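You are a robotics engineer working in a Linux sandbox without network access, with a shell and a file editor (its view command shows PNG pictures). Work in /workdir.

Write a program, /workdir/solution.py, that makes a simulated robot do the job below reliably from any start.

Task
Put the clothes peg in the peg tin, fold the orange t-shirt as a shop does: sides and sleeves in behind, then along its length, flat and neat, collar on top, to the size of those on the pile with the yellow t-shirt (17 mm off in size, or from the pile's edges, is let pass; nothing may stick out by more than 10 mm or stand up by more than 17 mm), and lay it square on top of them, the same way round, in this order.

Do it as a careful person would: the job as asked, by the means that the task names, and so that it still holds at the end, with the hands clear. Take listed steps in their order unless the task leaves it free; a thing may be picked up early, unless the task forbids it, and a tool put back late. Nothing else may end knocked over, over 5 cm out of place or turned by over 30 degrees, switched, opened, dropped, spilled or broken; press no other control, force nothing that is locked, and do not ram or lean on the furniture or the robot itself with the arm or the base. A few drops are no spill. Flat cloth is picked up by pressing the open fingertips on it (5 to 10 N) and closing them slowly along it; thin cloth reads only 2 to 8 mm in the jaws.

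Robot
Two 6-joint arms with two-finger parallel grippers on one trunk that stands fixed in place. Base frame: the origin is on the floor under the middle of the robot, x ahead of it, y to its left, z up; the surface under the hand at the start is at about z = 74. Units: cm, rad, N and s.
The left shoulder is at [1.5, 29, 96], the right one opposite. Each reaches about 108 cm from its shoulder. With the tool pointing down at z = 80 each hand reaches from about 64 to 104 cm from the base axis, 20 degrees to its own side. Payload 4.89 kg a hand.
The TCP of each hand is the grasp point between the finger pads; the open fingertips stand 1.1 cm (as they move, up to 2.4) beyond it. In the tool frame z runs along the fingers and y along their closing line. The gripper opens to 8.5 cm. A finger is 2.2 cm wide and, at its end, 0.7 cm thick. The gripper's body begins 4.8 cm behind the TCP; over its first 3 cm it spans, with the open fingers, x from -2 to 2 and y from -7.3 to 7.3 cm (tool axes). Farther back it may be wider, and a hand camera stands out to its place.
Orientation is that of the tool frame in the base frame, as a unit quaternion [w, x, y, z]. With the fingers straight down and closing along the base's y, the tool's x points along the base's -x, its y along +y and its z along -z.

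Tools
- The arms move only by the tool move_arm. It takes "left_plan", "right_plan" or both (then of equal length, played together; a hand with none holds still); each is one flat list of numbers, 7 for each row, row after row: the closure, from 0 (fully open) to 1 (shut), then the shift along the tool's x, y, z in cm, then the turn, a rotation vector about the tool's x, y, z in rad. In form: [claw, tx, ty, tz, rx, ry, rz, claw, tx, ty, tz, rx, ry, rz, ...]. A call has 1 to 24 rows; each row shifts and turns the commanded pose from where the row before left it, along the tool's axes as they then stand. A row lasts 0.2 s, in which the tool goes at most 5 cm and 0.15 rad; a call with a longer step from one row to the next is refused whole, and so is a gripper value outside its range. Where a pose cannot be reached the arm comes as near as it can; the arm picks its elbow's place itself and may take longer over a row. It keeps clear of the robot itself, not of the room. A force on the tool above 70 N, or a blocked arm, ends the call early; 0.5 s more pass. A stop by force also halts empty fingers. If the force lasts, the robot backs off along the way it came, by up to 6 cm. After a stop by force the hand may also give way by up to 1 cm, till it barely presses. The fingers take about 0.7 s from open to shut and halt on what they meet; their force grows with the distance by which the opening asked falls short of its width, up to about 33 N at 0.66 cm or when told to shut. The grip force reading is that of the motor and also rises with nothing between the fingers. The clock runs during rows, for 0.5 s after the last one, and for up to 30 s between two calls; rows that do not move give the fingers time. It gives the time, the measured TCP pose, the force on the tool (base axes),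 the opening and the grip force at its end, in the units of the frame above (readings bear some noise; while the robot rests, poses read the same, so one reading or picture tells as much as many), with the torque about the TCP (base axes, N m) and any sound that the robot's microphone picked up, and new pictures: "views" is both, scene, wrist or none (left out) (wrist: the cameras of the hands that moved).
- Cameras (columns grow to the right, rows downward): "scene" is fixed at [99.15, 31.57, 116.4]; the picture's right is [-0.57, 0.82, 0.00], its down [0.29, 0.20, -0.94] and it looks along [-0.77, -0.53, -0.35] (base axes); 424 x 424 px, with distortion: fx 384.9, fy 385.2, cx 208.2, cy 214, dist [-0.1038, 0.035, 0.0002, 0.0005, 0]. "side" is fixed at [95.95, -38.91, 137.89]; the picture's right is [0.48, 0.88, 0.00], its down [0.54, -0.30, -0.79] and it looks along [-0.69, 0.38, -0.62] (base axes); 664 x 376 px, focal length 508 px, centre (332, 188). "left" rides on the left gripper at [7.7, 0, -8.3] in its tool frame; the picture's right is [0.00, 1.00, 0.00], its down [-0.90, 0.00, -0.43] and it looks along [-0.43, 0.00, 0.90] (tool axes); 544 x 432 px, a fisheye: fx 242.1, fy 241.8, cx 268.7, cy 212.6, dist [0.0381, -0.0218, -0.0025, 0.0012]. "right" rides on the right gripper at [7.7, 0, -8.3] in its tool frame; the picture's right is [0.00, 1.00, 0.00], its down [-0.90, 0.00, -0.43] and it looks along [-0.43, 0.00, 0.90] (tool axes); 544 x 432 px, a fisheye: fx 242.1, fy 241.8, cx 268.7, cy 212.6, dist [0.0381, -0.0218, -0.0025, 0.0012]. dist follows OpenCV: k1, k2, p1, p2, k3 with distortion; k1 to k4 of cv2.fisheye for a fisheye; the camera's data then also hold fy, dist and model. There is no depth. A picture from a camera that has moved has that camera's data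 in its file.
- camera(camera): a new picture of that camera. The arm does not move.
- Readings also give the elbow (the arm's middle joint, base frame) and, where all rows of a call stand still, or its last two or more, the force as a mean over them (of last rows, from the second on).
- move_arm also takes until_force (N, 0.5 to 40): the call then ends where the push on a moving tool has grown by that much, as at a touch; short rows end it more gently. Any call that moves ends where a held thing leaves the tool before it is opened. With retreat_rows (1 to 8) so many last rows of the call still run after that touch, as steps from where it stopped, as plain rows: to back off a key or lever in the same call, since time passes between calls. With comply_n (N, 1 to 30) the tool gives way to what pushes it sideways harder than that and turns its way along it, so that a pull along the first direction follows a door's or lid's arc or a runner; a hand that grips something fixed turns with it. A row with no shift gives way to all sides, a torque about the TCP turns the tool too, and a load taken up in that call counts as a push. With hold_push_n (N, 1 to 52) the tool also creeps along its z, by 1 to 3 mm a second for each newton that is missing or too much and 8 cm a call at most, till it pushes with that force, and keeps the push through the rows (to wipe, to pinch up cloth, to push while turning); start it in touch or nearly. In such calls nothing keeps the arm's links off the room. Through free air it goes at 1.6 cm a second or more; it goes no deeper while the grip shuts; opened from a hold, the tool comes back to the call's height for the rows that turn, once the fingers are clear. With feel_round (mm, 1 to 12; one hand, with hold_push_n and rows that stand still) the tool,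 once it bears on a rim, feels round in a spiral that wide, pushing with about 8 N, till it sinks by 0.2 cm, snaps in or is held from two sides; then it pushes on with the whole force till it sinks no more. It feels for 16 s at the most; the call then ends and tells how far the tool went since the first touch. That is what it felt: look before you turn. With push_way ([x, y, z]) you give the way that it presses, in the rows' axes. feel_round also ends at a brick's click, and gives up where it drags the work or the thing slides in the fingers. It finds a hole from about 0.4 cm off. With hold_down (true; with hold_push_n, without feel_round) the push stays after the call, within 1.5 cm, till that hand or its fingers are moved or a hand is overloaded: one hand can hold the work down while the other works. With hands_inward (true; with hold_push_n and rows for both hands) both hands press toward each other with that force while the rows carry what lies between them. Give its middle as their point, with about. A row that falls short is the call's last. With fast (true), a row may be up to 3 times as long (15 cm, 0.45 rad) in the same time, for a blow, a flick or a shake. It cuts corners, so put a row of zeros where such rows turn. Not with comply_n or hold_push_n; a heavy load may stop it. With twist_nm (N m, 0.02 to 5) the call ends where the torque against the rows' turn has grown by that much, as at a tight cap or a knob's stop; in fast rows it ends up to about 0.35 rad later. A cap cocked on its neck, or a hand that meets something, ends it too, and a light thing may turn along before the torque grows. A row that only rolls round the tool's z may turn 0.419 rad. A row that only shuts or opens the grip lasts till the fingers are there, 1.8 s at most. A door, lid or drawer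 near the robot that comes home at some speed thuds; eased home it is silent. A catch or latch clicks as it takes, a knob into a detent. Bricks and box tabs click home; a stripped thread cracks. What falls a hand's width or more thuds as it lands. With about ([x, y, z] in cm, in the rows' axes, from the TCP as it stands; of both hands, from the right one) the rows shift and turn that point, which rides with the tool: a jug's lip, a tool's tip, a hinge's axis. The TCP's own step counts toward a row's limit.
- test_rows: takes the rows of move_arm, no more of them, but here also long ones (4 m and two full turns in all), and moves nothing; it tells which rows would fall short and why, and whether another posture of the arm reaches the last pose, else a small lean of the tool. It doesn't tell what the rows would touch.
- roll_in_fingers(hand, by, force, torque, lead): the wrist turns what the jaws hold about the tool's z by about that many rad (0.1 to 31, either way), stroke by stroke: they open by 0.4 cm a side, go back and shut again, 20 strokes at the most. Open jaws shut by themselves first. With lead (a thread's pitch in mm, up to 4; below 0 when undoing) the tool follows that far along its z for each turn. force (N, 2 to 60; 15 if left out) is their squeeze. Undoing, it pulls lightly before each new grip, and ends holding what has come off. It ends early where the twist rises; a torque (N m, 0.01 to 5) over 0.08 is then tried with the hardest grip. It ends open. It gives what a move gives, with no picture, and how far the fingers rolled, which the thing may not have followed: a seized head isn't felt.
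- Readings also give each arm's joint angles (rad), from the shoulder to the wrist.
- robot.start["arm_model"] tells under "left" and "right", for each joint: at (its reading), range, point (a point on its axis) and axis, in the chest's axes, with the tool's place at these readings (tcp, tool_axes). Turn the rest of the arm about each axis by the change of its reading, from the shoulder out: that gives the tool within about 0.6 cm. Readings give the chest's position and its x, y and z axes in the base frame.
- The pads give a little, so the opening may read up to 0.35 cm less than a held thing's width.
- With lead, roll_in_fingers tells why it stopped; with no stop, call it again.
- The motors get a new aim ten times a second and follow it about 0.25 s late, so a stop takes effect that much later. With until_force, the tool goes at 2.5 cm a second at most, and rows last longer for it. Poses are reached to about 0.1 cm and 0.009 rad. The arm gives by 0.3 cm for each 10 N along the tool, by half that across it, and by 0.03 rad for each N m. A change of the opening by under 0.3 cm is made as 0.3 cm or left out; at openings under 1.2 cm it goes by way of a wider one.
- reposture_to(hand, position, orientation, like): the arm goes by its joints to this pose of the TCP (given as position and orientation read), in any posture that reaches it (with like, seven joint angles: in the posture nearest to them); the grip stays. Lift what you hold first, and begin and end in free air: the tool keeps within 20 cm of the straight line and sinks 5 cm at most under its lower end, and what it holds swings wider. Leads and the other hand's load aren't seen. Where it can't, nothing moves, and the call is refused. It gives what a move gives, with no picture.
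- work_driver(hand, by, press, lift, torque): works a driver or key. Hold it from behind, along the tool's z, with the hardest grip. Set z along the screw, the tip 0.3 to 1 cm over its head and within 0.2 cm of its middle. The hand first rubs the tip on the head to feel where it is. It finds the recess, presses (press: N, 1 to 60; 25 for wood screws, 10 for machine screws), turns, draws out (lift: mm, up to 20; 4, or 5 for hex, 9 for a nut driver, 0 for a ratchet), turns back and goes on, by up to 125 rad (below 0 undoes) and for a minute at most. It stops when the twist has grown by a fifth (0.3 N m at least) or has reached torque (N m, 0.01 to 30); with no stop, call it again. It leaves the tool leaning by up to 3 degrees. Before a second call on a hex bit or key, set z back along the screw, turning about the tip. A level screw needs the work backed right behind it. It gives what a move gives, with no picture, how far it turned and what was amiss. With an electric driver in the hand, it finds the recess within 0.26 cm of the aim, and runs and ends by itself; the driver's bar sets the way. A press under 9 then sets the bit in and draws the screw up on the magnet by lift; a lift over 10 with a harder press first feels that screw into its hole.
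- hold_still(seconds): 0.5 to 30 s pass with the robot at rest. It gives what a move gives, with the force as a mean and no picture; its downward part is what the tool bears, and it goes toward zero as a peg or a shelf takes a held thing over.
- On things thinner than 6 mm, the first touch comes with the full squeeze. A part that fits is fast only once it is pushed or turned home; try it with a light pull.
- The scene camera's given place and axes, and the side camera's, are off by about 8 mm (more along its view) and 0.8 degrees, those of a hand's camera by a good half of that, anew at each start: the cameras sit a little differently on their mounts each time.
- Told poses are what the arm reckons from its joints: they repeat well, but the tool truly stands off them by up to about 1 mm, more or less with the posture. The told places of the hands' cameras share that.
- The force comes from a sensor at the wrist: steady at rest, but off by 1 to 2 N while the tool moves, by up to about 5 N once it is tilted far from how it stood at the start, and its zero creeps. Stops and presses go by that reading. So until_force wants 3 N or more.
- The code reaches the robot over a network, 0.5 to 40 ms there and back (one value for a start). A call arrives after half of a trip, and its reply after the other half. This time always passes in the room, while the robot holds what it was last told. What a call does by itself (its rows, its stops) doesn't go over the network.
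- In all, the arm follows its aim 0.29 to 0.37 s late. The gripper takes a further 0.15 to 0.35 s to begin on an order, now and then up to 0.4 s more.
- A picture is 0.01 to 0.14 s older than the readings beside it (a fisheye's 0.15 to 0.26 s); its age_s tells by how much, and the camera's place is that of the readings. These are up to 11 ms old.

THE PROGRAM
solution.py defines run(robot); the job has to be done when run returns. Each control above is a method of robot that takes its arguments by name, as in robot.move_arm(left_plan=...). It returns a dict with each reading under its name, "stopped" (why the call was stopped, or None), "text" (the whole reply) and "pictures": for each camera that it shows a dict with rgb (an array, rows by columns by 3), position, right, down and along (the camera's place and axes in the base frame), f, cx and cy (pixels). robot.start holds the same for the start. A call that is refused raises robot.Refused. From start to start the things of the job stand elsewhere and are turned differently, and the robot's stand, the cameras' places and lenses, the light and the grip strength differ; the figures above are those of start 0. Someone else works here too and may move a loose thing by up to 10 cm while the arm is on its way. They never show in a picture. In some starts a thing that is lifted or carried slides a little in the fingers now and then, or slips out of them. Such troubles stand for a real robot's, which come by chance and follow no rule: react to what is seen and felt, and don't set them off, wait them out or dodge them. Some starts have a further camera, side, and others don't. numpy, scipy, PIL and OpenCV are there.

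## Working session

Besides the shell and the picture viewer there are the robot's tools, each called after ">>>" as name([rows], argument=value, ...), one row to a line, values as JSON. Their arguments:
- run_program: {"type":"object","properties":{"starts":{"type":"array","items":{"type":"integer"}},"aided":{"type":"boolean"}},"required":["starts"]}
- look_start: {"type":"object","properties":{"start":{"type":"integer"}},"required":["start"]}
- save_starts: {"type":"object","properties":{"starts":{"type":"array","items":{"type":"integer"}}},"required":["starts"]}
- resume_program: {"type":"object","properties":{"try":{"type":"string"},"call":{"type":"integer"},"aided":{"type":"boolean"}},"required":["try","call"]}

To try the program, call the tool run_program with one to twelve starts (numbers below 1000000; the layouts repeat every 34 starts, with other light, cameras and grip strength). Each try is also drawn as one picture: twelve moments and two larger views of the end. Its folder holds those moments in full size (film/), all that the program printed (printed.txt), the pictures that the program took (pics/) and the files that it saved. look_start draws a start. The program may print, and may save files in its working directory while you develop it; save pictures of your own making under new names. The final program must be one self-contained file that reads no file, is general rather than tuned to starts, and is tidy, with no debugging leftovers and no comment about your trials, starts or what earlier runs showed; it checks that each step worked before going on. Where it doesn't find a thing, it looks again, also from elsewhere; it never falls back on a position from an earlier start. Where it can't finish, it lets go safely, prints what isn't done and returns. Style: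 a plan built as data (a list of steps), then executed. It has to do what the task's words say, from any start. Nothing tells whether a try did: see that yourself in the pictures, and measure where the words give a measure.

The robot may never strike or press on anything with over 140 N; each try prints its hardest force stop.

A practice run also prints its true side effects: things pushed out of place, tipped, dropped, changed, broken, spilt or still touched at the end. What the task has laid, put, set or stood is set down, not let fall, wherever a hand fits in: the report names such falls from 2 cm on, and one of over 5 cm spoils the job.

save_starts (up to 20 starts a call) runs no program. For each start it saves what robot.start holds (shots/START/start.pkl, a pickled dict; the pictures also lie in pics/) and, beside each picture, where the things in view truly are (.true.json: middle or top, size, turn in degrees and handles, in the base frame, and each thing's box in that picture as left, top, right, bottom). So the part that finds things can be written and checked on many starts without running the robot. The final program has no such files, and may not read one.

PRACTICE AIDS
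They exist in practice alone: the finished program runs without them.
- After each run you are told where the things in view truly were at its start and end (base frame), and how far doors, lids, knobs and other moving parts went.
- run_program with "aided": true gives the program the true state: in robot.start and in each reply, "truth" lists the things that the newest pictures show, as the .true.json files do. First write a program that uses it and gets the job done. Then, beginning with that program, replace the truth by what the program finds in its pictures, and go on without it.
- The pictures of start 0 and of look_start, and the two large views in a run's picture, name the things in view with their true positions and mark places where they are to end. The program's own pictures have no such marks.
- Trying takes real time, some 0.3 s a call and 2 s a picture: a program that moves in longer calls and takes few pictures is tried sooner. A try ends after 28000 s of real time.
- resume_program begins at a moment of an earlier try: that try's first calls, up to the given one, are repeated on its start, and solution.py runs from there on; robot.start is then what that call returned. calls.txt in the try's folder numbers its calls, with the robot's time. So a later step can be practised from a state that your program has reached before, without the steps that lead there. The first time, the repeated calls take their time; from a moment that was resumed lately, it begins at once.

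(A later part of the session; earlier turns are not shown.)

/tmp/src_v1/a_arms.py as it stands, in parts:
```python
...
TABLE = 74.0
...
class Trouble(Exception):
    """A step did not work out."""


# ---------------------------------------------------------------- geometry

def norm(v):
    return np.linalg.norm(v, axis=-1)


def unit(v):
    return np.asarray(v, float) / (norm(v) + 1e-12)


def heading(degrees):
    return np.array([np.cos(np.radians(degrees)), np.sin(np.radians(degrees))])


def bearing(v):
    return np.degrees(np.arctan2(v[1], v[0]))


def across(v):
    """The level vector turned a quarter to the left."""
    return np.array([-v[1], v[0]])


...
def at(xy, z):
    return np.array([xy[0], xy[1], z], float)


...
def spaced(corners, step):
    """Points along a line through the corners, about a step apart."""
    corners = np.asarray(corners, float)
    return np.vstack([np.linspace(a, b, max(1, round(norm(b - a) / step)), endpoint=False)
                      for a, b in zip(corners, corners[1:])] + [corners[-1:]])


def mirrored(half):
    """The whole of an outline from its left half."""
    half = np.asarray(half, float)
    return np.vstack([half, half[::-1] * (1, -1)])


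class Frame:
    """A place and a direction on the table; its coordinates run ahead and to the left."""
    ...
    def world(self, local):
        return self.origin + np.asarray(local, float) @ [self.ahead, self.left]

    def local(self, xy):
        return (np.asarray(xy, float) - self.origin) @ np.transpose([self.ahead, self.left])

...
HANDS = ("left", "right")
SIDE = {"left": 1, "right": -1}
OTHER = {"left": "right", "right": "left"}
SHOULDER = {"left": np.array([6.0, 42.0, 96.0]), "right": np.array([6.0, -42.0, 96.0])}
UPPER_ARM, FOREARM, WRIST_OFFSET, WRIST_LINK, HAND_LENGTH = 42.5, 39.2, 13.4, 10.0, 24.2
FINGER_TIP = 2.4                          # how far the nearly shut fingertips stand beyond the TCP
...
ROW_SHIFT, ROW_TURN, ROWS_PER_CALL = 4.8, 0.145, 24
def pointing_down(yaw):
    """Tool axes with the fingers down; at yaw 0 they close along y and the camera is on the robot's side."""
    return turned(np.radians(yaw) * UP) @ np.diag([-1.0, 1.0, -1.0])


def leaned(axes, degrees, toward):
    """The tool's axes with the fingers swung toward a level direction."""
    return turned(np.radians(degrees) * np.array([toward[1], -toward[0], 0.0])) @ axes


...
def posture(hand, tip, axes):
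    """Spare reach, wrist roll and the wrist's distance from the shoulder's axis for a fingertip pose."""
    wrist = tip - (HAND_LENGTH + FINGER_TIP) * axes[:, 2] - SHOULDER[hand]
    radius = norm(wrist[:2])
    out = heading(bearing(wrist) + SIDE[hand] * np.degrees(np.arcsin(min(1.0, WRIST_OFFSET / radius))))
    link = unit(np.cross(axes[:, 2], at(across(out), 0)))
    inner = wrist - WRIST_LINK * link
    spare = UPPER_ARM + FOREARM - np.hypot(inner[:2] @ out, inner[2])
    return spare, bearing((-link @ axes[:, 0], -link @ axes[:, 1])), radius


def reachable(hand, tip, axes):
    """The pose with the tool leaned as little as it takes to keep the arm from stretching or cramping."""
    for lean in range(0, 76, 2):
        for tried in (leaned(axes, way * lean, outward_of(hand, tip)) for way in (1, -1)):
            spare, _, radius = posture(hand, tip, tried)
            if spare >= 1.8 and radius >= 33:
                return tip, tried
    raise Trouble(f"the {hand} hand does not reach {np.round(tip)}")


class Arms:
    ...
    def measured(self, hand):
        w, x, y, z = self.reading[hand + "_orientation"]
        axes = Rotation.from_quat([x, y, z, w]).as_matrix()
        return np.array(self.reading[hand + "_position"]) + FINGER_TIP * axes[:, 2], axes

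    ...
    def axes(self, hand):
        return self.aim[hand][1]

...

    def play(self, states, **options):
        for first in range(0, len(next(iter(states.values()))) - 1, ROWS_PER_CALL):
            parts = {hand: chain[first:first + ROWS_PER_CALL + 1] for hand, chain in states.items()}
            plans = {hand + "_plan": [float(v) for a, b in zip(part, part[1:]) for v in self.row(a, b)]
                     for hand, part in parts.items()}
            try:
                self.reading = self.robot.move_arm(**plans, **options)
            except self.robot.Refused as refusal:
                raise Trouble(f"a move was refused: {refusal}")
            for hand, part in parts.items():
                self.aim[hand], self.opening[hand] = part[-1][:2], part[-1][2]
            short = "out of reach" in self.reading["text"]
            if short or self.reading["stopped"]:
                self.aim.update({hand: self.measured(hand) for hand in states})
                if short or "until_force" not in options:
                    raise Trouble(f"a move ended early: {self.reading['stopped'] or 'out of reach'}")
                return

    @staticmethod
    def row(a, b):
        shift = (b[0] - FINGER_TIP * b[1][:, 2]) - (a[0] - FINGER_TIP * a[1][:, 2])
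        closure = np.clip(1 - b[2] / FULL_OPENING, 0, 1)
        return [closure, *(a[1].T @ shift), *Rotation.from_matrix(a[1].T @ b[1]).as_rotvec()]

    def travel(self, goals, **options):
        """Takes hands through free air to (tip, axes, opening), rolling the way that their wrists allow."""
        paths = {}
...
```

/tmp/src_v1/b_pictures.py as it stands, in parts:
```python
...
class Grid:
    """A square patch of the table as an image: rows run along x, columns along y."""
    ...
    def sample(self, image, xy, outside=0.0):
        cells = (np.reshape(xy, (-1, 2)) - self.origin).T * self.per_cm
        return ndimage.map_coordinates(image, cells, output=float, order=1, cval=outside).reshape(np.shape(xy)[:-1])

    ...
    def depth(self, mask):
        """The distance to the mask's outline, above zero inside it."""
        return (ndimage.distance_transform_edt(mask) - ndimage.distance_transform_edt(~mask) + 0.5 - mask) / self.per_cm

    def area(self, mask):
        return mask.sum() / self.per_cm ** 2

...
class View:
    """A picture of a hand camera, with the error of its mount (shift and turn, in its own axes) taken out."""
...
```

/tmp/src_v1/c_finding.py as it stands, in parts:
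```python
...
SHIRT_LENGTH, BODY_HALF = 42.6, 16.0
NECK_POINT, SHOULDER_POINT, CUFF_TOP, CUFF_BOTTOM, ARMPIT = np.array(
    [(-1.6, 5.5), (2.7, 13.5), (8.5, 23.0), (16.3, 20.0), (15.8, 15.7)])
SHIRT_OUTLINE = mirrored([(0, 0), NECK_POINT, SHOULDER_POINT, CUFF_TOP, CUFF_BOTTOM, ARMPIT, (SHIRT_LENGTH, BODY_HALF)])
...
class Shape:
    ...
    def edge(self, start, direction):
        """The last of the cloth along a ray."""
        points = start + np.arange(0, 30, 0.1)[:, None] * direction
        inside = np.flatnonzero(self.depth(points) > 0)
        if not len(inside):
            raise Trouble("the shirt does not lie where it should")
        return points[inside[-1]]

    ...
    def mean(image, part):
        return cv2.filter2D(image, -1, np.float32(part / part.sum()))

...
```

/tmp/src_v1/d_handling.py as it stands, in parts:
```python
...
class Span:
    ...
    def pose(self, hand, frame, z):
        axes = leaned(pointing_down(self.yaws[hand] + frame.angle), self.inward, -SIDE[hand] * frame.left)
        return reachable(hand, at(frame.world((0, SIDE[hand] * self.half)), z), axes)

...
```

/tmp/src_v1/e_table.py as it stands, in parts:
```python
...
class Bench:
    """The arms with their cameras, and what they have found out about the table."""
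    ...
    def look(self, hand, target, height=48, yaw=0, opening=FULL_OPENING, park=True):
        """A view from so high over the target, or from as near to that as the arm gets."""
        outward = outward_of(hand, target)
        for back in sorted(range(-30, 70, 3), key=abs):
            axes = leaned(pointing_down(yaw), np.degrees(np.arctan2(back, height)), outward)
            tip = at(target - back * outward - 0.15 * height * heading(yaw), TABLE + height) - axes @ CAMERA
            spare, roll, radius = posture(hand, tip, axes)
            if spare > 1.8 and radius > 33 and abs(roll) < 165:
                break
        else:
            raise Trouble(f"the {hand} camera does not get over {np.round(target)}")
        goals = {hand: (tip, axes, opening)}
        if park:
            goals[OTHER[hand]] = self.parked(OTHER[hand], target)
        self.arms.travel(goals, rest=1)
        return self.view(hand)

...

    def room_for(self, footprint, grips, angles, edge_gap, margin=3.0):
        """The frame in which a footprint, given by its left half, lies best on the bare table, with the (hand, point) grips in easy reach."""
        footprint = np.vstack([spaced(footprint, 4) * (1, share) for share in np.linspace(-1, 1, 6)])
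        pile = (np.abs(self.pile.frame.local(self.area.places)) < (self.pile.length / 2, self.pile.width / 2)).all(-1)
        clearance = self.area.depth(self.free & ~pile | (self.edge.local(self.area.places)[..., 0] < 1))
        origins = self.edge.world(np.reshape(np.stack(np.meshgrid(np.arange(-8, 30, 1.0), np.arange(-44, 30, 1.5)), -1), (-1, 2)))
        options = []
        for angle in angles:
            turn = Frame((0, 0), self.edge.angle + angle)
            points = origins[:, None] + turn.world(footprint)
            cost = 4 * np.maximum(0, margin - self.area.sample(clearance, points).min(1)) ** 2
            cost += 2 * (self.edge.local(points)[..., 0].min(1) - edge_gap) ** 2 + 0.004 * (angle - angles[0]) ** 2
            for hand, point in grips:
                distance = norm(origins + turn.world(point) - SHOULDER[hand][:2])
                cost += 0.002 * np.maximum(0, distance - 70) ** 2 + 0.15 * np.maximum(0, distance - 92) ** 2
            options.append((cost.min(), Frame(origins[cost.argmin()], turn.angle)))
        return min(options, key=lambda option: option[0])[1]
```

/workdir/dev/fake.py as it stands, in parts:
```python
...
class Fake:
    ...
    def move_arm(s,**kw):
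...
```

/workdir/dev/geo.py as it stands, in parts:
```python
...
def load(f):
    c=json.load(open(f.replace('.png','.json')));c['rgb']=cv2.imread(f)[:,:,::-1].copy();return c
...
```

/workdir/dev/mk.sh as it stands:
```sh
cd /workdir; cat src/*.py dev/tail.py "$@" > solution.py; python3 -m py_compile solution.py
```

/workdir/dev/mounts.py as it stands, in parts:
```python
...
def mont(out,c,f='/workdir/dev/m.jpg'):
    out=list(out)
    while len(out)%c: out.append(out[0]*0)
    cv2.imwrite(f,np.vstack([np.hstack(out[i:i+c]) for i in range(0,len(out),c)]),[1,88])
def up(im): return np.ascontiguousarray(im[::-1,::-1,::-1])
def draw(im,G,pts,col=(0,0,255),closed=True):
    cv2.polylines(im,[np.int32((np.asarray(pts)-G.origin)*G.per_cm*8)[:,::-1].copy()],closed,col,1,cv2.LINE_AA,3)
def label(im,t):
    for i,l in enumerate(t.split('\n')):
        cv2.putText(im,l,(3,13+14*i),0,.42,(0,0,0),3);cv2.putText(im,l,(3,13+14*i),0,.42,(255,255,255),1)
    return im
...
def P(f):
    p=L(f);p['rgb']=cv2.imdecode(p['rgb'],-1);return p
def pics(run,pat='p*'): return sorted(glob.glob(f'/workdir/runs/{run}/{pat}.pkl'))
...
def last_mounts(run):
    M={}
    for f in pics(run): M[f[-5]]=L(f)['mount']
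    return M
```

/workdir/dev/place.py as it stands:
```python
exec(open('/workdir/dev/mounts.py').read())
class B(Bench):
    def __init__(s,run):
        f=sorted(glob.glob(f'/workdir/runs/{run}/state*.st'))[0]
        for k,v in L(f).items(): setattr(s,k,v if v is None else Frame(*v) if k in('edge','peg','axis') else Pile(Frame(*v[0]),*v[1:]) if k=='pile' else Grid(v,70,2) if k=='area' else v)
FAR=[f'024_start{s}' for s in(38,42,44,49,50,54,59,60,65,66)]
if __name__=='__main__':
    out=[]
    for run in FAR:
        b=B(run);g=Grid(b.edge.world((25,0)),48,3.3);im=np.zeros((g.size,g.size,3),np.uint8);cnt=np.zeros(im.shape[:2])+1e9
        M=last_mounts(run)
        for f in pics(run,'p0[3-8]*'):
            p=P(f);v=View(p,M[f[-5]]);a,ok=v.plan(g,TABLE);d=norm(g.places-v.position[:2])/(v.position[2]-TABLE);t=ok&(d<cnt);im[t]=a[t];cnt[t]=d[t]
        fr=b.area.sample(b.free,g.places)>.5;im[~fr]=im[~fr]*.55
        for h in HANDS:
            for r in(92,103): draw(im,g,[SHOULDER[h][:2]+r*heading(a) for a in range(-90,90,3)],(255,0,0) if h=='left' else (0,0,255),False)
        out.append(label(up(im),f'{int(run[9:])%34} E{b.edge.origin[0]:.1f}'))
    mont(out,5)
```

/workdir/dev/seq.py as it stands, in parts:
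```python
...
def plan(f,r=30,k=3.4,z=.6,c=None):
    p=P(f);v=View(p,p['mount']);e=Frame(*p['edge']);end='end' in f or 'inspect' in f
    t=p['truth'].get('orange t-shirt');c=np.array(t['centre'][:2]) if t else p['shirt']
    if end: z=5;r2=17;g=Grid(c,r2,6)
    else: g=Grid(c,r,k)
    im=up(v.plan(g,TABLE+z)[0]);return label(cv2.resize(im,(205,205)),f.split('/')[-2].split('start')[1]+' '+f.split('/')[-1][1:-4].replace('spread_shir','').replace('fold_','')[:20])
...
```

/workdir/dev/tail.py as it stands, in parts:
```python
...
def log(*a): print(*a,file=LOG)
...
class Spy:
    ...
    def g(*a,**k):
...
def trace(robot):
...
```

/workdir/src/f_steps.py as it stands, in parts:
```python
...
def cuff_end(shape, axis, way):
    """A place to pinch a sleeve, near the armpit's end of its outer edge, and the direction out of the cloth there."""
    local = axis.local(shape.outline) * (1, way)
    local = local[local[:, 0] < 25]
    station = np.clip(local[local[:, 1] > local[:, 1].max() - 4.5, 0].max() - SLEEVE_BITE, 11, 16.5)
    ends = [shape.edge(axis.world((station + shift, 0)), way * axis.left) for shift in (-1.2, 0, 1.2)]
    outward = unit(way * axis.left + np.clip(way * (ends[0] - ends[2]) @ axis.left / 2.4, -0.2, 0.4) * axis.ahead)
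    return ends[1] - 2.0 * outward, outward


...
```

View /workdir/dev/m.jpg

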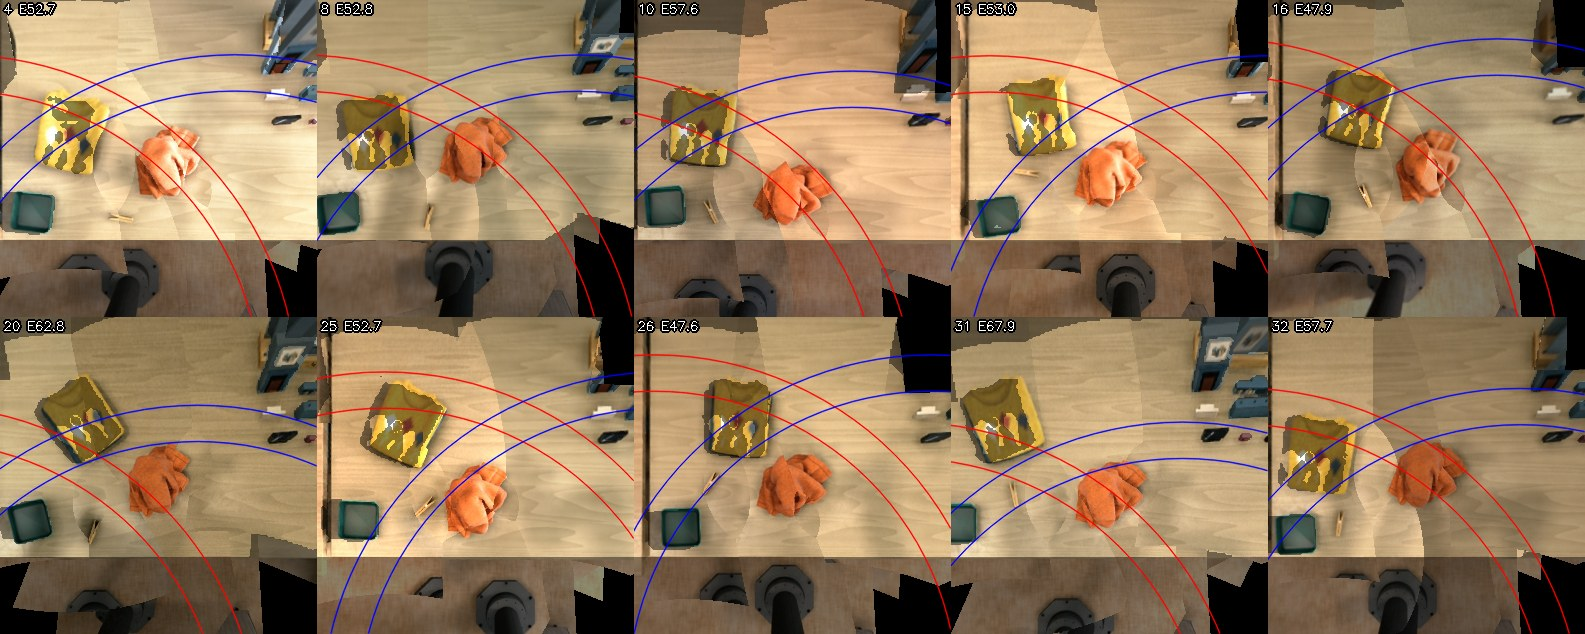

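```bash
cd /workdir; cat > dev/place2.py <<'E'
exec(open('/workdir/dev/place.py').read().split("if __name__")[0])
# exact reach limits: distance from pan axis against lean, for lean direction at phi from outward
for z in(74.3,77.5,99,119.5):
  row=[]
  for phi in(0,30,60,90):
    r=[]
    for lean in(0,10,20,30,40,50,60,75):
        best=0
        for d in np.arange(70,115,.25):
            tip=at(SHOULDER['left'][:2]+d*heading(-35),z)
            for s in(1,-1):
                ax=leaned(pointing_down(-35+s*phi),lean,heading(-35+s*phi))
                if posture('left',tip,ax)[0]>=1.8: best=max(best,d)
        r.append(best)
    print(z,phi,r)
E
python3 dev/place2.py
```

```text
74.3 0 [np.float64(90.5), np.float64(95.25), np.float64(99.25), np.float64(102.75), np.float64(105.25), np.float64(106.75), np.float64(107.0), np.float64(105.5)]
74.3 30 [np.float64(90.5), np.float64(94.5), np.float64(98.25), np.float64(101.25), np.float64(103.5), np.float64(104.75), np.float64(104.75), np.float64(102.25)]
74.3 60 [np.float64(90.5), np.float64(93.0), np.float64(95.0), np.float64(96.5), np.float64(98.0), np.float64(98.75), np.float64(99.0), np.float64(97.75)]
74.3 90 [np.float64(90.5), np.float64(90.5), np.float64(90.25), np.float64(89.75), np.float64(89.25), np.float64(88.25), np.float64(87.25), np.float64(85.25)]
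77.5 0 [np.float64(90.25), np.float64(95.0), np.float64(99.25), np.float64(102.75), np.float64(105.5), np.float64(107.25), np.float64(107.75), np.float64(106.25)]
77.5 30 [np.float64(90.25), np.float64(94.5), np.float64(98.0), np.float64(101.25), np.float64(103.75), np.float64(105.25), np.float64(105.5), np.float64(103.0)]
77.5 60 [np.float64(90.25), np.float64(92.75), np.float64(94.75), np.float64(96.5), np.float64(98.0), np.float64(99.0), np.float64(99.25), np.float64(98.5)]
77.5 90 [np.float64(90.25), np.float64(90.25), np.float64(90.0), np.float64(89.75), np.float64(89.0), np.float64(88.5), np.float64(87.5), np.float64(85.5)]
99 0 [np.float64(85.25), np.float64(90.5), np.float64(95.5), np.float64(100.0), np.float64(103.75), np.float64(106.75), np.float64(108.5), np.float64(109.25)]
99 30 [np.float64(85.25), np.float64(89.75), np.float64(94.0), np.float64(98.25), np.float64(101.75), np.float64(104.25), np.float64(106.0), np.float64(105.75)]
99 60 [np.float64(85.25), np.float64(87.75), np.float64(90.5), np.float64(92.75), np.float64(95.0), np.float64(97.0), np.float64(98.5), np.float64(99.75)]
99 90 [np.float64(85.25), np.float64(85.25), np.float64(85.25), np.float64(85.5), np.float64(85.5), np.float64(85.5), np.float64(85.5), np.float64(84.5)]
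119.5 0 [np.float64(73.25), np.float64(79.5), np.float64(85.5), np.float64(91.25), np.float64(96.25), np.float64(100.75), np.float64(103.75), np.float64(106.5)]
119.5 30 [np.float64(73.25), np.float64(78.75), np.float64(84.0), np.float64(89.25), np.float64(93.75), np.float64(98.0), np.float64(101.0), np.float64(103.0)]
119.5 60 [np.float64(73.25), np.float64(76.75), np.float64(80.0), np.float64(83.25), np.float64(86.5), np.float64(89.5), np.float64(91.75), np.float64(95.5)]
119.5 90 [np.float64(73.25), np.float64(73.75), np.float64(74.25), np.float64(74.75), np.float64(75.75), np.float64(76.5), np.float64(77.25), np.float64(77.0)]
```

```bash
cd /workdir; cat > dev/place3.py <<'E'
exec(open('/workdir/dev/place.py').read().split("if __name__")[0])
def need(h,p,n=None):
    v=p-SHOULDER[h][:2];d=norm(v)
    k=1 if n is None else np.maximum(np.abs(v@n)/d,1e-3)
    if n is not None: k=np.cos(np.maximum(0,np.arccos(np.minimum(k,1))-np.radians(16)))
    return np.interp((d-90.5)/k,[0,4.75,8.75,12.25,14.75,16.3,30],[0,10,20,30,40,50,130])
def best(b,angles,over=2.5,margin=2):
    fp=np.vstack([spaced(SHIRT_OUTLINE[1:7],3)*(1,s) for s in np.linspace(-1,1,8)])
    body=np.array([NECK_POINT,SHOULDER_POINT,(12,21),(42.6,16)]);body=np.vstack([body,body*(1,-1)])
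    pile=(np.abs(b.pile.frame.local(b.area.places))<(b.pile.length/2,b.pile.width/2)).all(-1)
    cl=b.area.depth(b.free&~pile|(b.edge.local(b.area.places)[...,0]<1))
    O=b.edge.world(np.reshape(np.stack(np.meshgrid(np.arange(-8,30,1.),np.arange(-60,40,1.)),-1),(-1,2)));res=[]
    for a in angles:
        t=Frame((0,0),a);ok=(b.area.sample(cl,O[:,None]+t.world(fp)).min(1)>margin)&(b.edge.local(O[:,None]+t.world(body))[...,0].min(1)>-over)
        c=[]
        for h in HANDS:
            s=SIDE[h];W=lambda x,y:O+t.world((x,s*y))
            c+=[need(h,W(39.3,15))*.6,need(h,W(41.5,5.5),t.left),need(h,W(.5,5.5))*.6,need(h,W(18.5,6.5),t.left)]
            c+=[np.minimum(*[need(k,W(40,15),t.ahead) for k in HANDS])]
        c=np.array(c);m=np.where(ok,c.max(0)+.02*c.sum(0),999);i=m.argmin();res.append((m[i],a,O[i],c[:,i]))
    return res
for run in FAR:
    b=B(run);r=best(b,range(-90,91,10));print(int(run[9:])%34,' '.join(f'{a}:{m:.0f}' for m,a,_,_ in r if m<100));m,a,o,c=min(r,key=lambda x:x[0]);print('    ',a,o.round(),c.round())
E
python3 dev/place3.py
```

```text
4 0:73 10:55 20:32 30:19 40:13 50:8 60:11 70:14 80:20 90:31
     50 [ 60. -45.] [0. 3. 8. 2. 0. 2. 0. 0. 0. 5.]
8 -90:95 -10:81 0:37 10:25 20:16 30:13 40:15 50:19 60:13 70:14 80:12 90:16
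     80 [ 70. -38.] [ 0.  0. 10.  0.  0.  5.  0.  0.  0. 12.]
10 10:97 20:67 30:42 40:32 50:21 60:23 70:33 80:41 90:53
     50 [ 65. -50.] [ 0. 19. 20. 18.  0.  7.  4.  0.  0. 15.]
15 -90:31 -80:47 -70:73 -20:95 -10:54 0:23 10:24 20:27 30:22 40:19 50:16 60:18 70:19 80:11 90:6
     90 [ 72. -31.] [0. 0. 5. 0. 0. 6. 0. 0. 0. 0.]
16 -10:96 0:66 10:51 20:29 30:20 40:12 50:10 60:12 70:18 80:29 90:42
     50 [ 55. -48.] [0. 0. 9. 1. 0. 0. 0. 0. 0. 0.]
20 70:86
     70 [ 80. -61.] [ 6. 33. 78. 80.  0. 17. 10.  0.  0. 56.]
25 -90:9 -80:14 -70:29 -60:31 -50:53 -40:79 -30:50 -20:38 -10:27 0:19 10:27 20:41 30:20 40:18 50:14 60:36 70:29 80:15 90:10
     -90 [72. 28.] [9. 0. 0. 0. 0. 0. 0. 1. 0. 0.]
26 -90:36 -80:66 -20:58 -10:31 0:18 10:13 20:5 30:0 40:0 50:0 60:0 70:2 80:3 90:8
     30 [ 50. -31.] [0. 0. 0. 0. 0. 0. 0. 0. 0. 0.]
31 30:95 40:76 50:68 60:77 70:87 80:85 90:72
     50 [ 75. -49.] [ 9. 51. 36. 39.  0. 29. 38.  0.  0. 63.]
32 -90:83 0:77 10:75 20:42 30:25 40:20 50:20 60:20 70:23 80:23 90:17
     90 [ 77. -37.] [ 0.  0. 16.  0.  0.  8.  0.  0.  0. 12.]
```

```bash
cd /workdir; grep -v "pic " runs/025_start113/log.txt | sed -n '/stretch_out/,/Traceback/p' | cut -c1-260; grep -h "meet\|out of reach" runs/0[123]*/log.txt | grep TXT | cut -c1-220 | sed 's/approached as far as the arm can//' | head -20; python3 - <<'E'
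import glob,re
for r in sorted(glob.glob('/workdir/runs/0[123]*/log.txt')):
    t=open(r).read();p=re.findall(r'find_peg -> F\(\[([-\d.]+), ([-\d.]+)',t);q=re.findall(r'find_tin -> \[([-\d.]+), ([-\d.]+)',t);z=re.findall(r'find_pile -> P\(F\(\[([-\d.]+), ([-\d.]+)',t)
    import numpy as np
    s=[round(float(np.ptp(np.array(x,float),axis=0).max()),1) if x else 0 for x in(p,q,z)]
    if max(s)>2: print(r.split('/')[-2],s)
E
```

```text
  [34] 63.0s stretch_out S([54.9, -25.5],306)
     room_for -> F([49.1, -23.3],-90.0)
     loose_end -> ([61.33, -33.01] [-0.78, -0.63])
    [34] 63.0s pinch {r:B([61.3, -33.0],out-141,yaw-51,lean0)} 4.20
         l:z103.9 w8.53 r:z74.2 w0.48 T[[46.6,-25.8,74.1],[53.9,-25.1,74.1],[61.5,-33.7,75.0],[49.1,-17.7,74.1]] n[63.1,-27.8,74.5] top85.0 o0.2
    [43] 82.3s pinch {l:B([52.9, -23.0],out0,yaw-90,lean0)} 4.20
         l:z74.2 w0.43 r:z77.4 w0.48 T[[40.4,-27.4,74.2],[45.0,-42.3,74.2],[49.0,-66.9,78.2],[53.1,-21.8,74.7]] n[43.3,-44.2,74.2] top79.3 o0.38
     room_for -> F([32.1, -45.8],10.0)
    [49] 94.0s tauten 21.80
         half 21.9
TXT 56 left hand out of reach, approached as far as the arm can: row 1 (row 1: the arm would meet the other arm; short by 2.0 cm and 0.0 rad)
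     TROUBLE in stretch_out a move ended early: out of reach
   TROUBLE in spread_shirt a move ended early: out of reach
Traceback (most recent call last):
  File "solution.py", line 1135, in g
    try: r=f(*a,**k)
           ~^^^^^^^^
  File "solution.py", line 940, in stretch_out
    span.move([(lay, TABLE + 30), (lay.moved(13), TABLE + 26), (lay.moved(28), TABLE + 11.6)])
    ~~~~~~~~~^^^^^^^^^^^^^^^^^^^^^^^^^^^^^^^^^^^^^^^^^^^^^^^^^^^^^^^^^^^^^^^^^^^^^^^^^^^^^^^^^
  File "solution.py", line 677, in move
    self.arms.move({hand: [self.pose(hand, *station) for station in stations] for hand in HANDS}, **options)
    ~~~~~~~~~~~~~~^^^^^^^^^^^^^^^^^^^^^^^^^^^^^^^^^^^^^^^^^^^^^^^^^^^^^^^^^^^^^^^^^^^^^^^^^^^^^^^^^^^^^^^^^^
  File "solution.py", line 182, in move
    self.play({hand: chain + chain[-1:] * rest for hand, chain in states.items()}, **options)
    ~~~~~~~~~^^^^^^^^^^^^^^^^^^^^^^^^^^^^^^^^^^^^^^^^^^^^^^^^^^^^^^^^^^^^^^^^^^^^^^^^^^^^^^^^
  File "solution.py", line 199, in play
    raise Trouble(f"a move ended early: {self.reading['stopped'] or 'out of reach'}")
<run_path>.Trouble: a move ended early: out of reach

1798415628.7760954
TXT 13 right hand out of reach, : row 2 (row 2: joint 3 at its end (1 is at the shoulder); short by 2.2 cm and 0.0 rad)
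TXT 13 right hand out of reach, : row 3 (row 3: joint 3 at its end (1 is at the shoulder); short by 2.4 cm and 0.0 rad)
TXT 8 right hand out of reach, : row 3 (row 3: joint 3 at its end (1 is at the shoulder); short by 1.2 cm and 0.0 rad)
TXT 56 left hand out of reach, : row 1 (row 1: the arm would meet the other arm; short by 2.0 cm and 0.0 rad)
TXT 7 right hand out of reach, : row 2 (row 2: the arm would meet the other arm; short by 0.4 cm and 0.0 rad)
TXT 27 right hand out of reach, : row 3 (row 3: the arm would meet the other arm; short by 0.6 cm and 0.0 rad)
017_start36 [11.3, 0.2, 0.0]
017_start37 [15.0, 0.5, 0.0]
017_start39 [19.1, 0.1, 0.0]
017_start40 [16.8, 1.1, 0.0]
017_start816 [65.9, 0.1, 0.0]
```

```bash
cd /workdir; cp -r src dev/src_old1; python3 - <<'E'
import re
def sub(f,a,b,n=1):
    t=open(f).read();assert a in t,(f,a);open(f,'w').write(t.replace(a,b) if n==0 else t.replace(a,b,n))
A='src/a_arms.py'
sub(A,'''    """A step did not work out."""
''','''    """A step did not work out."""


class Missed(Trouble):
    """A step did not get hold of the cloth, which lies as it did."""
''')
sub(A,'''    """Spare reach, wrist roll and the wrist's distance from the shoulder's axis for a fingertip pose."""
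    wrist = tip - (HAND_LENGTH + FINGER_TIP) * axes[:, 2] - SHOULDER[hand]
    radius = norm(wrist[:2])
    out = heading(bearing(wrist) + SIDE[hand] * np.degrees(np.arcsin(min(1.0, WRIST_OFFSET / radius))))
    link = unit(np.cross(axes[:, 2], at(across(out), 0)))
    inner = wrist - WRIST_LINK * link
    spare = UPPER_ARM + FOREARM - np.hypot(inner[:2] @ out, inner[2])
    return spare, bearing((-link @ axes[:, 0], -link @ axes[:, 1])), radius
''','''    """Spare reach, wrist roll and the wrist's distance from the nearer shoulder's axis for a fingertip pose."""
    wrist = tip - (HAND_LENGTH + FINGER_TIP) * axes[:, 2]
    room = min(norm((wrist - shoulder)[:2]) for shoulder in SHOULDER.values())
    wrist = wrist - SHOULDER[hand]
    out = heading(bearing(wrist) + SIDE[hand] * np.degrees(np.arcsin(min(1.0, WRIST_OFFSET / norm(wrist[:2])))))
    link = unit(np.cross(axes[:, 2], at(across(out), 0)))
    inner = wrist - WRIST_LINK * link
    spare = UPPER_ARM + FOREARM - np.hypot(inner[:2] @ out, inner[2])
    return spare, bearing((-link @ axes[:, 0], -link @ axes[:, 1])), room


def strain(hand, xy, closing=None):
    """About how many tens of degrees the hand has to lean to work at places; to pinch it leans only across its closing line."""
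    spokes = xy - SHOULDER[hand][:2]
    gain = 6.0 if closing is None else 1.0 + 3.3 * np.abs(spokes @ across(closing)) / norm(spokes)
    room = np.minimum(norm(spokes), norm(xy - SHOULDER[OTHER[hand]][:2]))
    return np.maximum(0, norm(spokes) - 88) / gain + np.maximum(0, 42 - room) / 6
''')
sub(A,'''            spare, _, radius = posture(hand, tip, tried)
            if spare >= 1.8 and radius >= 33:''','''            spare, _, room = posture(hand, tip, tried)
            if spare >= 1.8 and room >= 33:''')
t=open(A).read();i=t.index('    def play(');j=t.index('    @staticmethod')
t=t[:i]+'''    def play(self, states, **options):
        """Sends the states after the first as rows; where the arms fall a little short, they go on from there."""
        for first in range(1, len(next(iter(states.values()))), ROWS_PER_CALL - 1):
            parts = {hand: [(*self.aim[hand], self.opening[hand]), *chain[first - self.off_course:first + ROWS_PER_CALL - 1]]
                     for hand, chain in states.items()}
            plans = {hand + "_plan": [float(v) for a, b in zip(part, part[1:]) for v in self.row(a, b)]
                     for hand, part in parts.items()}
            try:
                self.reading = self.robot.move_arm(**plans, **options)
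            except self.robot.Refused as refusal:
                raise Trouble(f"a move was refused: {refusal}")
            stopped = self.reading["stopped"]
            self.off_course = bool(stopped) or "out of reach" in self.reading["text"]
            for hand, part in parts.items():
                self.aim[hand], self.opening[hand] = self.measured(hand) if self.off_course else part[-1][:2], part[-1][2]
            if stopped and "until_force" in options:
                return
            if stopped or any(norm(self.tip(hand) - part[-1][0]) > 2.5 for hand, part in parts.items()):
                raise Trouble(f"a move ended early: {stopped or 'out of reach'}")

'''.replace('self.off_course','off_course').replace('''there."""
''','''there."""
        off_course = False
''')+t[j:]
open(A,'w').write(t)
E_='src/e_table.py'
t=open(E_).read();i=t.index('    def room_for(')
t=t[:i]+'''    def room_for(self, footprint, tasks, angles, edge_gap, margin=3.0):
        """The frame in which a footprint, given by its left half, lies best on the bare table, within a range of gaps to its edge.

        A task is (hands, point, closing): one of the hands has to get to the point, and to pinch there unless closing is None."""
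        footprint = np.vstack([spaced(footprint, 4) * (1, share) for share in np.linspace(-1, 1, 6)])
        pile = (np.abs(self.pile.frame.local(self.area.places)) < (self.pile.length / 2, self.pile.width / 2)).all(-1)
        clearance = self.area.depth(self.free & ~pile | (self.edge.local(self.area.places)[..., 0] < 1))
        origins = self.edge.world(np.reshape(np.stack(np.meshgrid(np.arange(-8, 30, 1.0), np.arange(-50, 30, 1.0)), -1), (-1, 2)))
        options = []
        for angle in angles:
            turn = Frame((0, 0), self.edge.angle + angle)
            points = origins[:, None] + turn.world(footprint)
            gaps = self.edge.local(points)[..., 0].min(1)
            cost = 4 * np.maximum(0, margin - self.area.sample(clearance, points).min(1)) ** 2
            cost += 1.5 * (gaps - np.clip(gaps, *edge_gap)) ** 2 + 0.0006 * (angle - angles[0]) ** 2
            for hands, point, closing in tasks:
                places, line = origins + turn.world(point), None if closing is None else turn.world(closing)
                cost += np.min([strain(hand, places, line) for hand in hands], 0) ** 2
            cost += 0.001 * norm(origins + turn.world(footprint.mean(0)) - self.shirt) ** 2
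            options.append((cost.min(), Frame(origins[cost.argmin()], turn.angle)))
        return min(options, key=lambda option: option[0])[1]
'''
t=t.replace('''            spare, roll, radius = posture(hand, tip, axes)
            if spare > 1.8 and radius > 33''','''            spare, roll, room = posture(hand, tip, axes)
            if spare > 1.8 and room > 33''')
open(E_,'w').write(t)
E
cat > dev/place4.py <<'E'
exec(open('/workdir/dev/place.py').read().split("if __name__")[0])
AHEAD,ASIDE=(1,0),(0,1)
def both(point,closing=None): return [([hand],(point[0],SIDE[hand]*point[1]),closing) for hand in HANDS]
def either(point,closing): return [(HANDS,(point[0],way*point[1]),closing) for way in(1,-1)]
FP=[NECK_POINT,SHOULDER_POINT,(11,22),CUFF_BOTTOM,ARMPIT,(SHIRT_LENGTH,BODY_HALF)]
T=both((-3,15))+both((40.4,15))+either((40,15),ASIDE)+both((41.5,5.5),AHEAD)+both((.5,5.5))+both((18.5,6.5),AHEAD)
out=[]
for run in FAR+['025_start103','025_start113','025_start109','030_start137','030_start176']:
    b=B(run);g=Grid(b.edge.world((25,0)),48,3.3);im=np.zeros((g.size,g.size,3),np.uint8);cnt=np.zeros(im.shape[:2])+1e9
    M=last_mounts(run)
    for f in pics(run,'p0[3-8]*'):
        p=P(f);v=View(p,M[f[-5]]);a,ok=v.plan(g,TABLE);d=norm(g.places-v.position[:2])/(v.position[2]-TABLE);t=ok&(d<cnt);im[t]=a[t];cnt[t]=d[t]
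    t0=time.time();lay=b.room_for(FP,T,[0,-10,*range(10,61,10)],(2,20));dt=time.time()-t0
    draw(im,g,lay.world(SHIRT_OUTLINE),(255,0,0))
    c=b.room_for([(0, 17), (16, 17), (22, 24), (28, 23), (39, 19)],both((0,22))+both((37,15)),(0,5,-5,10),(-4,-4));draw(im,g,c.world(mirrored([(0, 17), (16, 17), (22, 24), (28, 23), (39, 19)])),(0,0,255))
    l=b.room_for([(-4, 13), (10, 14), (25, 12), (45, 4)], [(["left"], (0, 7),ASIDE), (["right"], (43, 0),None)],(-90, -80, -70), (2,4));draw(im,g,l.world(mirrored([(-4, 13), (10, 14), (25, 12), (45, 4)])),(0,160,0))
    print(int(run[9:])%34,lay.origin.round(),round(lay.angle),np.round([min(strain(h,lay.world(p),None if c_ is None else lay.world(c_)-lay.origin) for h in hs) for hs,p,c_ in T],1),round(dt,1))
    out.append(label(up(im),f'{int(run[9:])%34} E{b.edge.origin[0]:.1f}'))
mont(out,5)
E
python3 dev/place4.py
```

```text
4 [ 60. -44.] 40 [0.  0.  0.2 1.2 0.  1.8 2.5 1.4 1.3 0.  1.3 0. ] 0.3
8 [ 64. -38.] 50 [0.  0.  0.  1.8 0.  2.8 0.9 2.4 0.8 0.  0.3 0. ] 0.2
10 [ 64. -47.] 40 [0.6 0.  1.  1.8 0.  2.8 3.7 2.5 2.  0.  2.5 0. ] 0.3
15 [ 64. -35.] 50 [0.  0.  0.  1.9 0.  3.  0.6 2.9 0.5 0.  0.  0. ] 0.2
16 [ 55. -49.] 40 [1.1 0.  0.1 0.3 0.  0.4 2.4 0.  1.7 0.  1.6 0. ] 0.2
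20 [ 71. -54.] 50 [2.4 0.  1.5 2.4 0.  4.3 4.3 2.9 3.7 0.  4.1 0. ] 0.2
25 [ 59. -25.] 40 [0.  0.  0.  1.7 0.  2.4 0.2 4.3 0.  0.  0.  0. ] 0.3
26 [ 56. -37.] 40 [0.3 0.  0.  0.7 0.  1.  0.8 0.6 0.  0.  0.  0. ] 0.2
31 [ 76. -41.] 50 [1.  0.  1.1 3.6 1.4 6.  3.8 6.  2.5 0.  2.9 0. ] 0.3
32 [ 68. -41.] 50 [0.2 0.  0.  2.3 0.  3.7 2.  3.4 1.6 0.  1.4 0. ] 0.3
1 [ 44. -26.] 20 [0.  0.3 0.  0.  0.  0.  0.3 0.  0.  0.  0.  0. ] 0.2
11 [ 50. -44.] 30 [1.1 0.  0.1 0.  0.  0.  2.5 0.  0.5 0.  0.7 0. ] 0.3
7 [ 45. -40.] 20 [1.3 0.  0.3 0.  0.  0.  2.7 0.  0.7 0.1 0.  0. ] 0.2
1 [ 44. -26.] 20 [0.  0.3 0.  0.  0.  0.  0.3 0.  0.  0.1 0.  0. ] 0.3
6 [ 44. -31.] 19 [0.6 0.4 0.  0.  0.  0.  1.3 0.  0.4 0.3 0.  0. ] 0.2
```

View /workdir/dev/m.jpg

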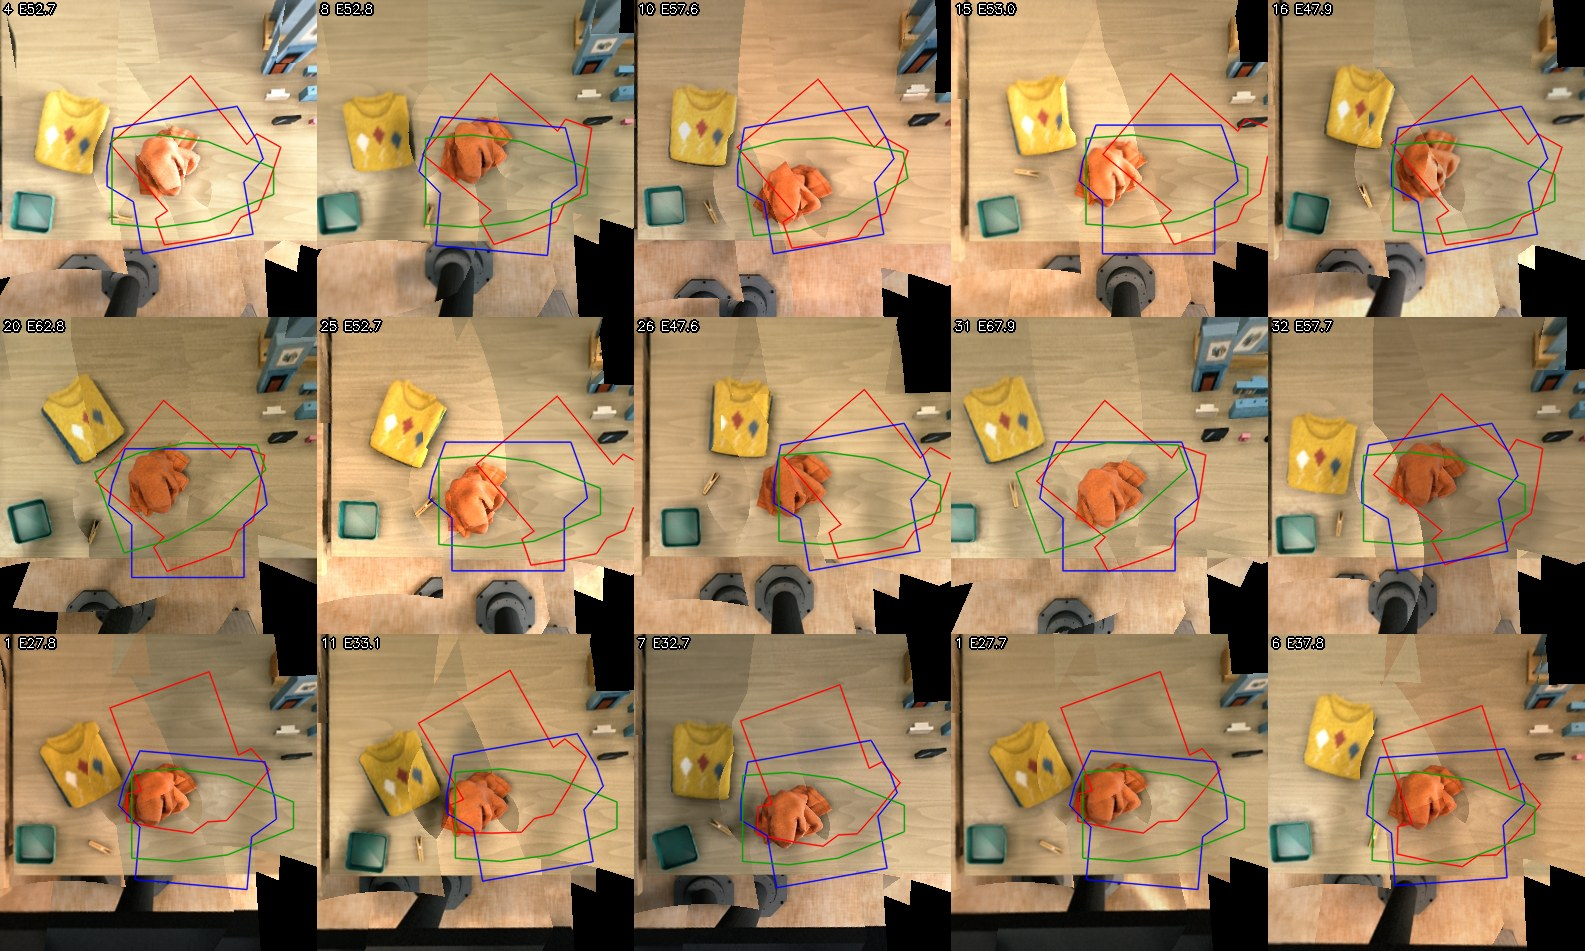

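```bash
cd /workdir; cat > dev/x13.py <<'E'
@guarded
def run(robot):
    b=Bench(trace(robot));A=b.arms;rng=np.random.default_rng(0);out=[]
    A.travel({h:(at((60,22*SIDE[h]),105),pointing_down(-40*SIDE[h]*0)) for h in HANDS})
    t0=time.time()
    while len(out)<420 and time.time()-t0<500:
        c=np.array([rng.uniform(32,95),rng.uniform(-55,25)]);z=rng.choice([75,75,85,99]);F=Frame(c,rng.uniform(-30,65))
        lean={h:rng.uniform(-12,32) for h in HANDS};flip={'left':rng.choice([-90,-90,90]),'right':rng.choice([-90,90])}
        try:
            st={h:[(*reachable(h,at(F.world((0,SIDE[h]*s/2)),z),leaned(pointing_down(F.angle+flip[h]),lean[h],-SIDE[h]*F.left)),0.0) for s in np.arange(30,3,-1.3)] for h in HANDS}
        except Trouble: continue
        if any(abs(posture(h,*s[:2])[1])>150 for h in HANDS for s in st[h]): continue
        mid={h:((A.tip(h)+st[h][0][0])/2,pointing_down((F.angle+flip[h])/2),0.0) for h in HANDS}
        ch={h:[(*A.aim[h],0.0),mid[h]]+st[h] for h in HANDS}
        try: r=robot.test_rows(**{h+'_plan':[float(v) for a,b_ in zip(ch[h],ch[h][1:]) for v in A.row(a,b_)] for h in HANDS})
        except robot.Refused as e: log('refused',e);continue
        out.append((st,r['text']))
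    pickle.dump(out,open('probe.pk','wb'));print(len(out),time.time()-t0);log(out[0][1]);log(out[1][1]);log({k:v for k,v in r.items() if k!='text'})
E
sh dev/mk.sh dev/x13.py; cat > dev/t.py <<'E'
exec(open('/workdir/dev/place.py').read().split("if __name__")[0])
out=[]
for run in ['024_start49','024_start59','024_start60','024_start44','025_start103']:
    b=B(run);out.append(cv2.resize(up(np.uint8(b.free[...,None]*np.ones(3)*200)),(320,320),interpolation=0))
mont(out,5)
E
python3 dev/t.py
```

```text
(no output)
```

>>> run_program(starts=[0], aided=true)

```text
start 0: the program ran to its end; ended at 46 s after 421 calls; force stops 0; side effects: none; picture: runs/036_start0/film.png
truly, at the start (base frame, cm): clothes peg middle [47.6, -8.5, 74.8], turned 168.0 degrees; peg tin top [45.9, 9.2, 74.4], turned -91.0 degrees; orange t-shirt middle [53.7, -20.2, 77.2], its own corners (two of the hem, then the upper outer ends) [[46.0, -22.1, 74.1], [53.0, -20.0, 74.1], [60.3, -29.0, 74.1], [47.0, -13.6, 74.1]], the middle of its top edge [62.4, -21.0, 74.5], 20% lying open; peg tin middle [45.9, 9.2, 76.0], turned -91.0 degrees; folded yellow t-shirt middle [76.4, 3.6, 77.1], turned -66.0 degrees; folded blue t-shirt middle [77.2, 4.3, 75.0], turned -69.0 degrees; miniature television middle [73.5, -61.0, 76.7], turned -86.0 degrees; mug middle [70.0, 38.0, 80.7], turned -70.0 degrees; miniature window shade middle [81.3, -59.0, 75.4], turned -88.0 degrees
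truly, at the end (base frame, cm): clothes peg middle [47.6, -8.5, 74.8], turned 168.0 degrees; peg tin top [45.9, 9.2, 74.4], turned -91.0 degrees; orange t-shirt middle [53.7, -20.2, 77.2], its own corners (two of the hem, then the upper outer ends) [[46.0, -22.1, 74.1], [53.0, -20.0, 74.1], [60.3, -29.0, 74.1], [47.0, -13.6, 74.1]], the middle of its top edge [62.4, -21.0, 74.5], 20% lying open; mug middle [70.0, 38.0, 80.7], turned -70.0 degrees; peg tin middle [45.9, 9.2, 76.0], turned -91.0 degrees; folded yellow t-shirt middle [76.4, 3.6, 77.1], turned -66.0 degrees; kettle switch middle [84.3, 37.3, 79.8], turned to 0.0 degrees (shut 0.0, open 14.0); folded blue t-shirt middle [77.2, 4.3, 75.0], turned -69.0 degrees; kettle lid middle [94.0, 42.5, 97.5], turned to -0.0 degrees (shut 0.0, open 82.0); mug middle [70.0, 54.0, 80.7], turned -120.0 degrees
truly, parts that move: kettle switch turns from 0 (shut) to 14 (open) degrees: 0 at the start, 0 to 0 on the way, 0 at the end; kettle lid turns from 0 (shut) to 82 (open) degrees: -0 at the start, -0 to -0 on the way, -0 at the end
420 162.53186750411987
```

View /workdir/dev/m.jpg

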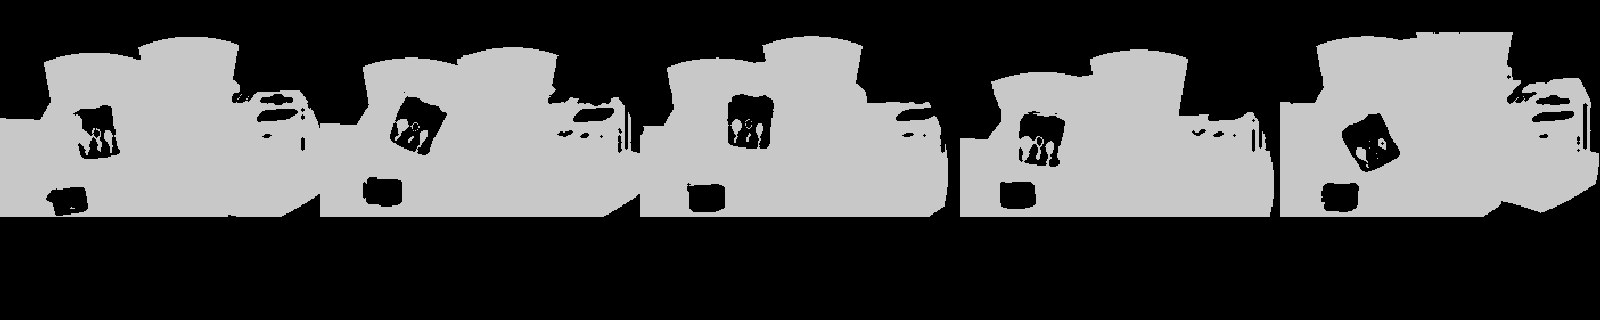

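```bash
cd /workdir; cut -c1-420 runs/036_start0/log.txt | tail -12; python3 - <<'E'
import pickle,re,collections
D=pickle.load(open('/workdir/runs/036_start0/probe.pk','rb'))
print(collections.Counter(re.sub(r'[\d.]+','N',m) for _,t in D for m in set(re.findall(r'row \d+: ([^;)]*)',t))).most_common(8))
E
```

```text
every row is in reach
left hand would fall short: row 21, 22 (row 21: the arm would meet the other arm; short by 0.7 cm and 0.0 rad; another posture of the arm reaches the last pose)
right hand would fall short: row 22 (row 22: the arm would meet the other arm; short by 0.7 cm and 0.0 rad; another posture of the arm reaches the last pose)
{'stopped': None, 'every row is in reach': '', 'truth': [{'name': 'clothes peg', 'centre': [47.6, -8.5, 74.8], 'size': [7.6, 1.8, 1.6], 'yaw': 168.0, 'tilt': 0, 'foot_top_z': [74.0, 75.6]}, {'name': 'peg tin', 'top': [45.9, 9.2, 74.4], 'size': [10.4, 10.4], 'yaw': -91.0}, {'name': 'orange t-shirt', 'centre': [53.7, -20.2, 77.2], 'corners': [[42.9, -17.0, 74.4], [60.5, -31.0, 74.8], [64.3, -22.8, 74.2], [45.0, -11.7, 
1798423443.372183
[('the arm would meet the other arm', 28)]
```

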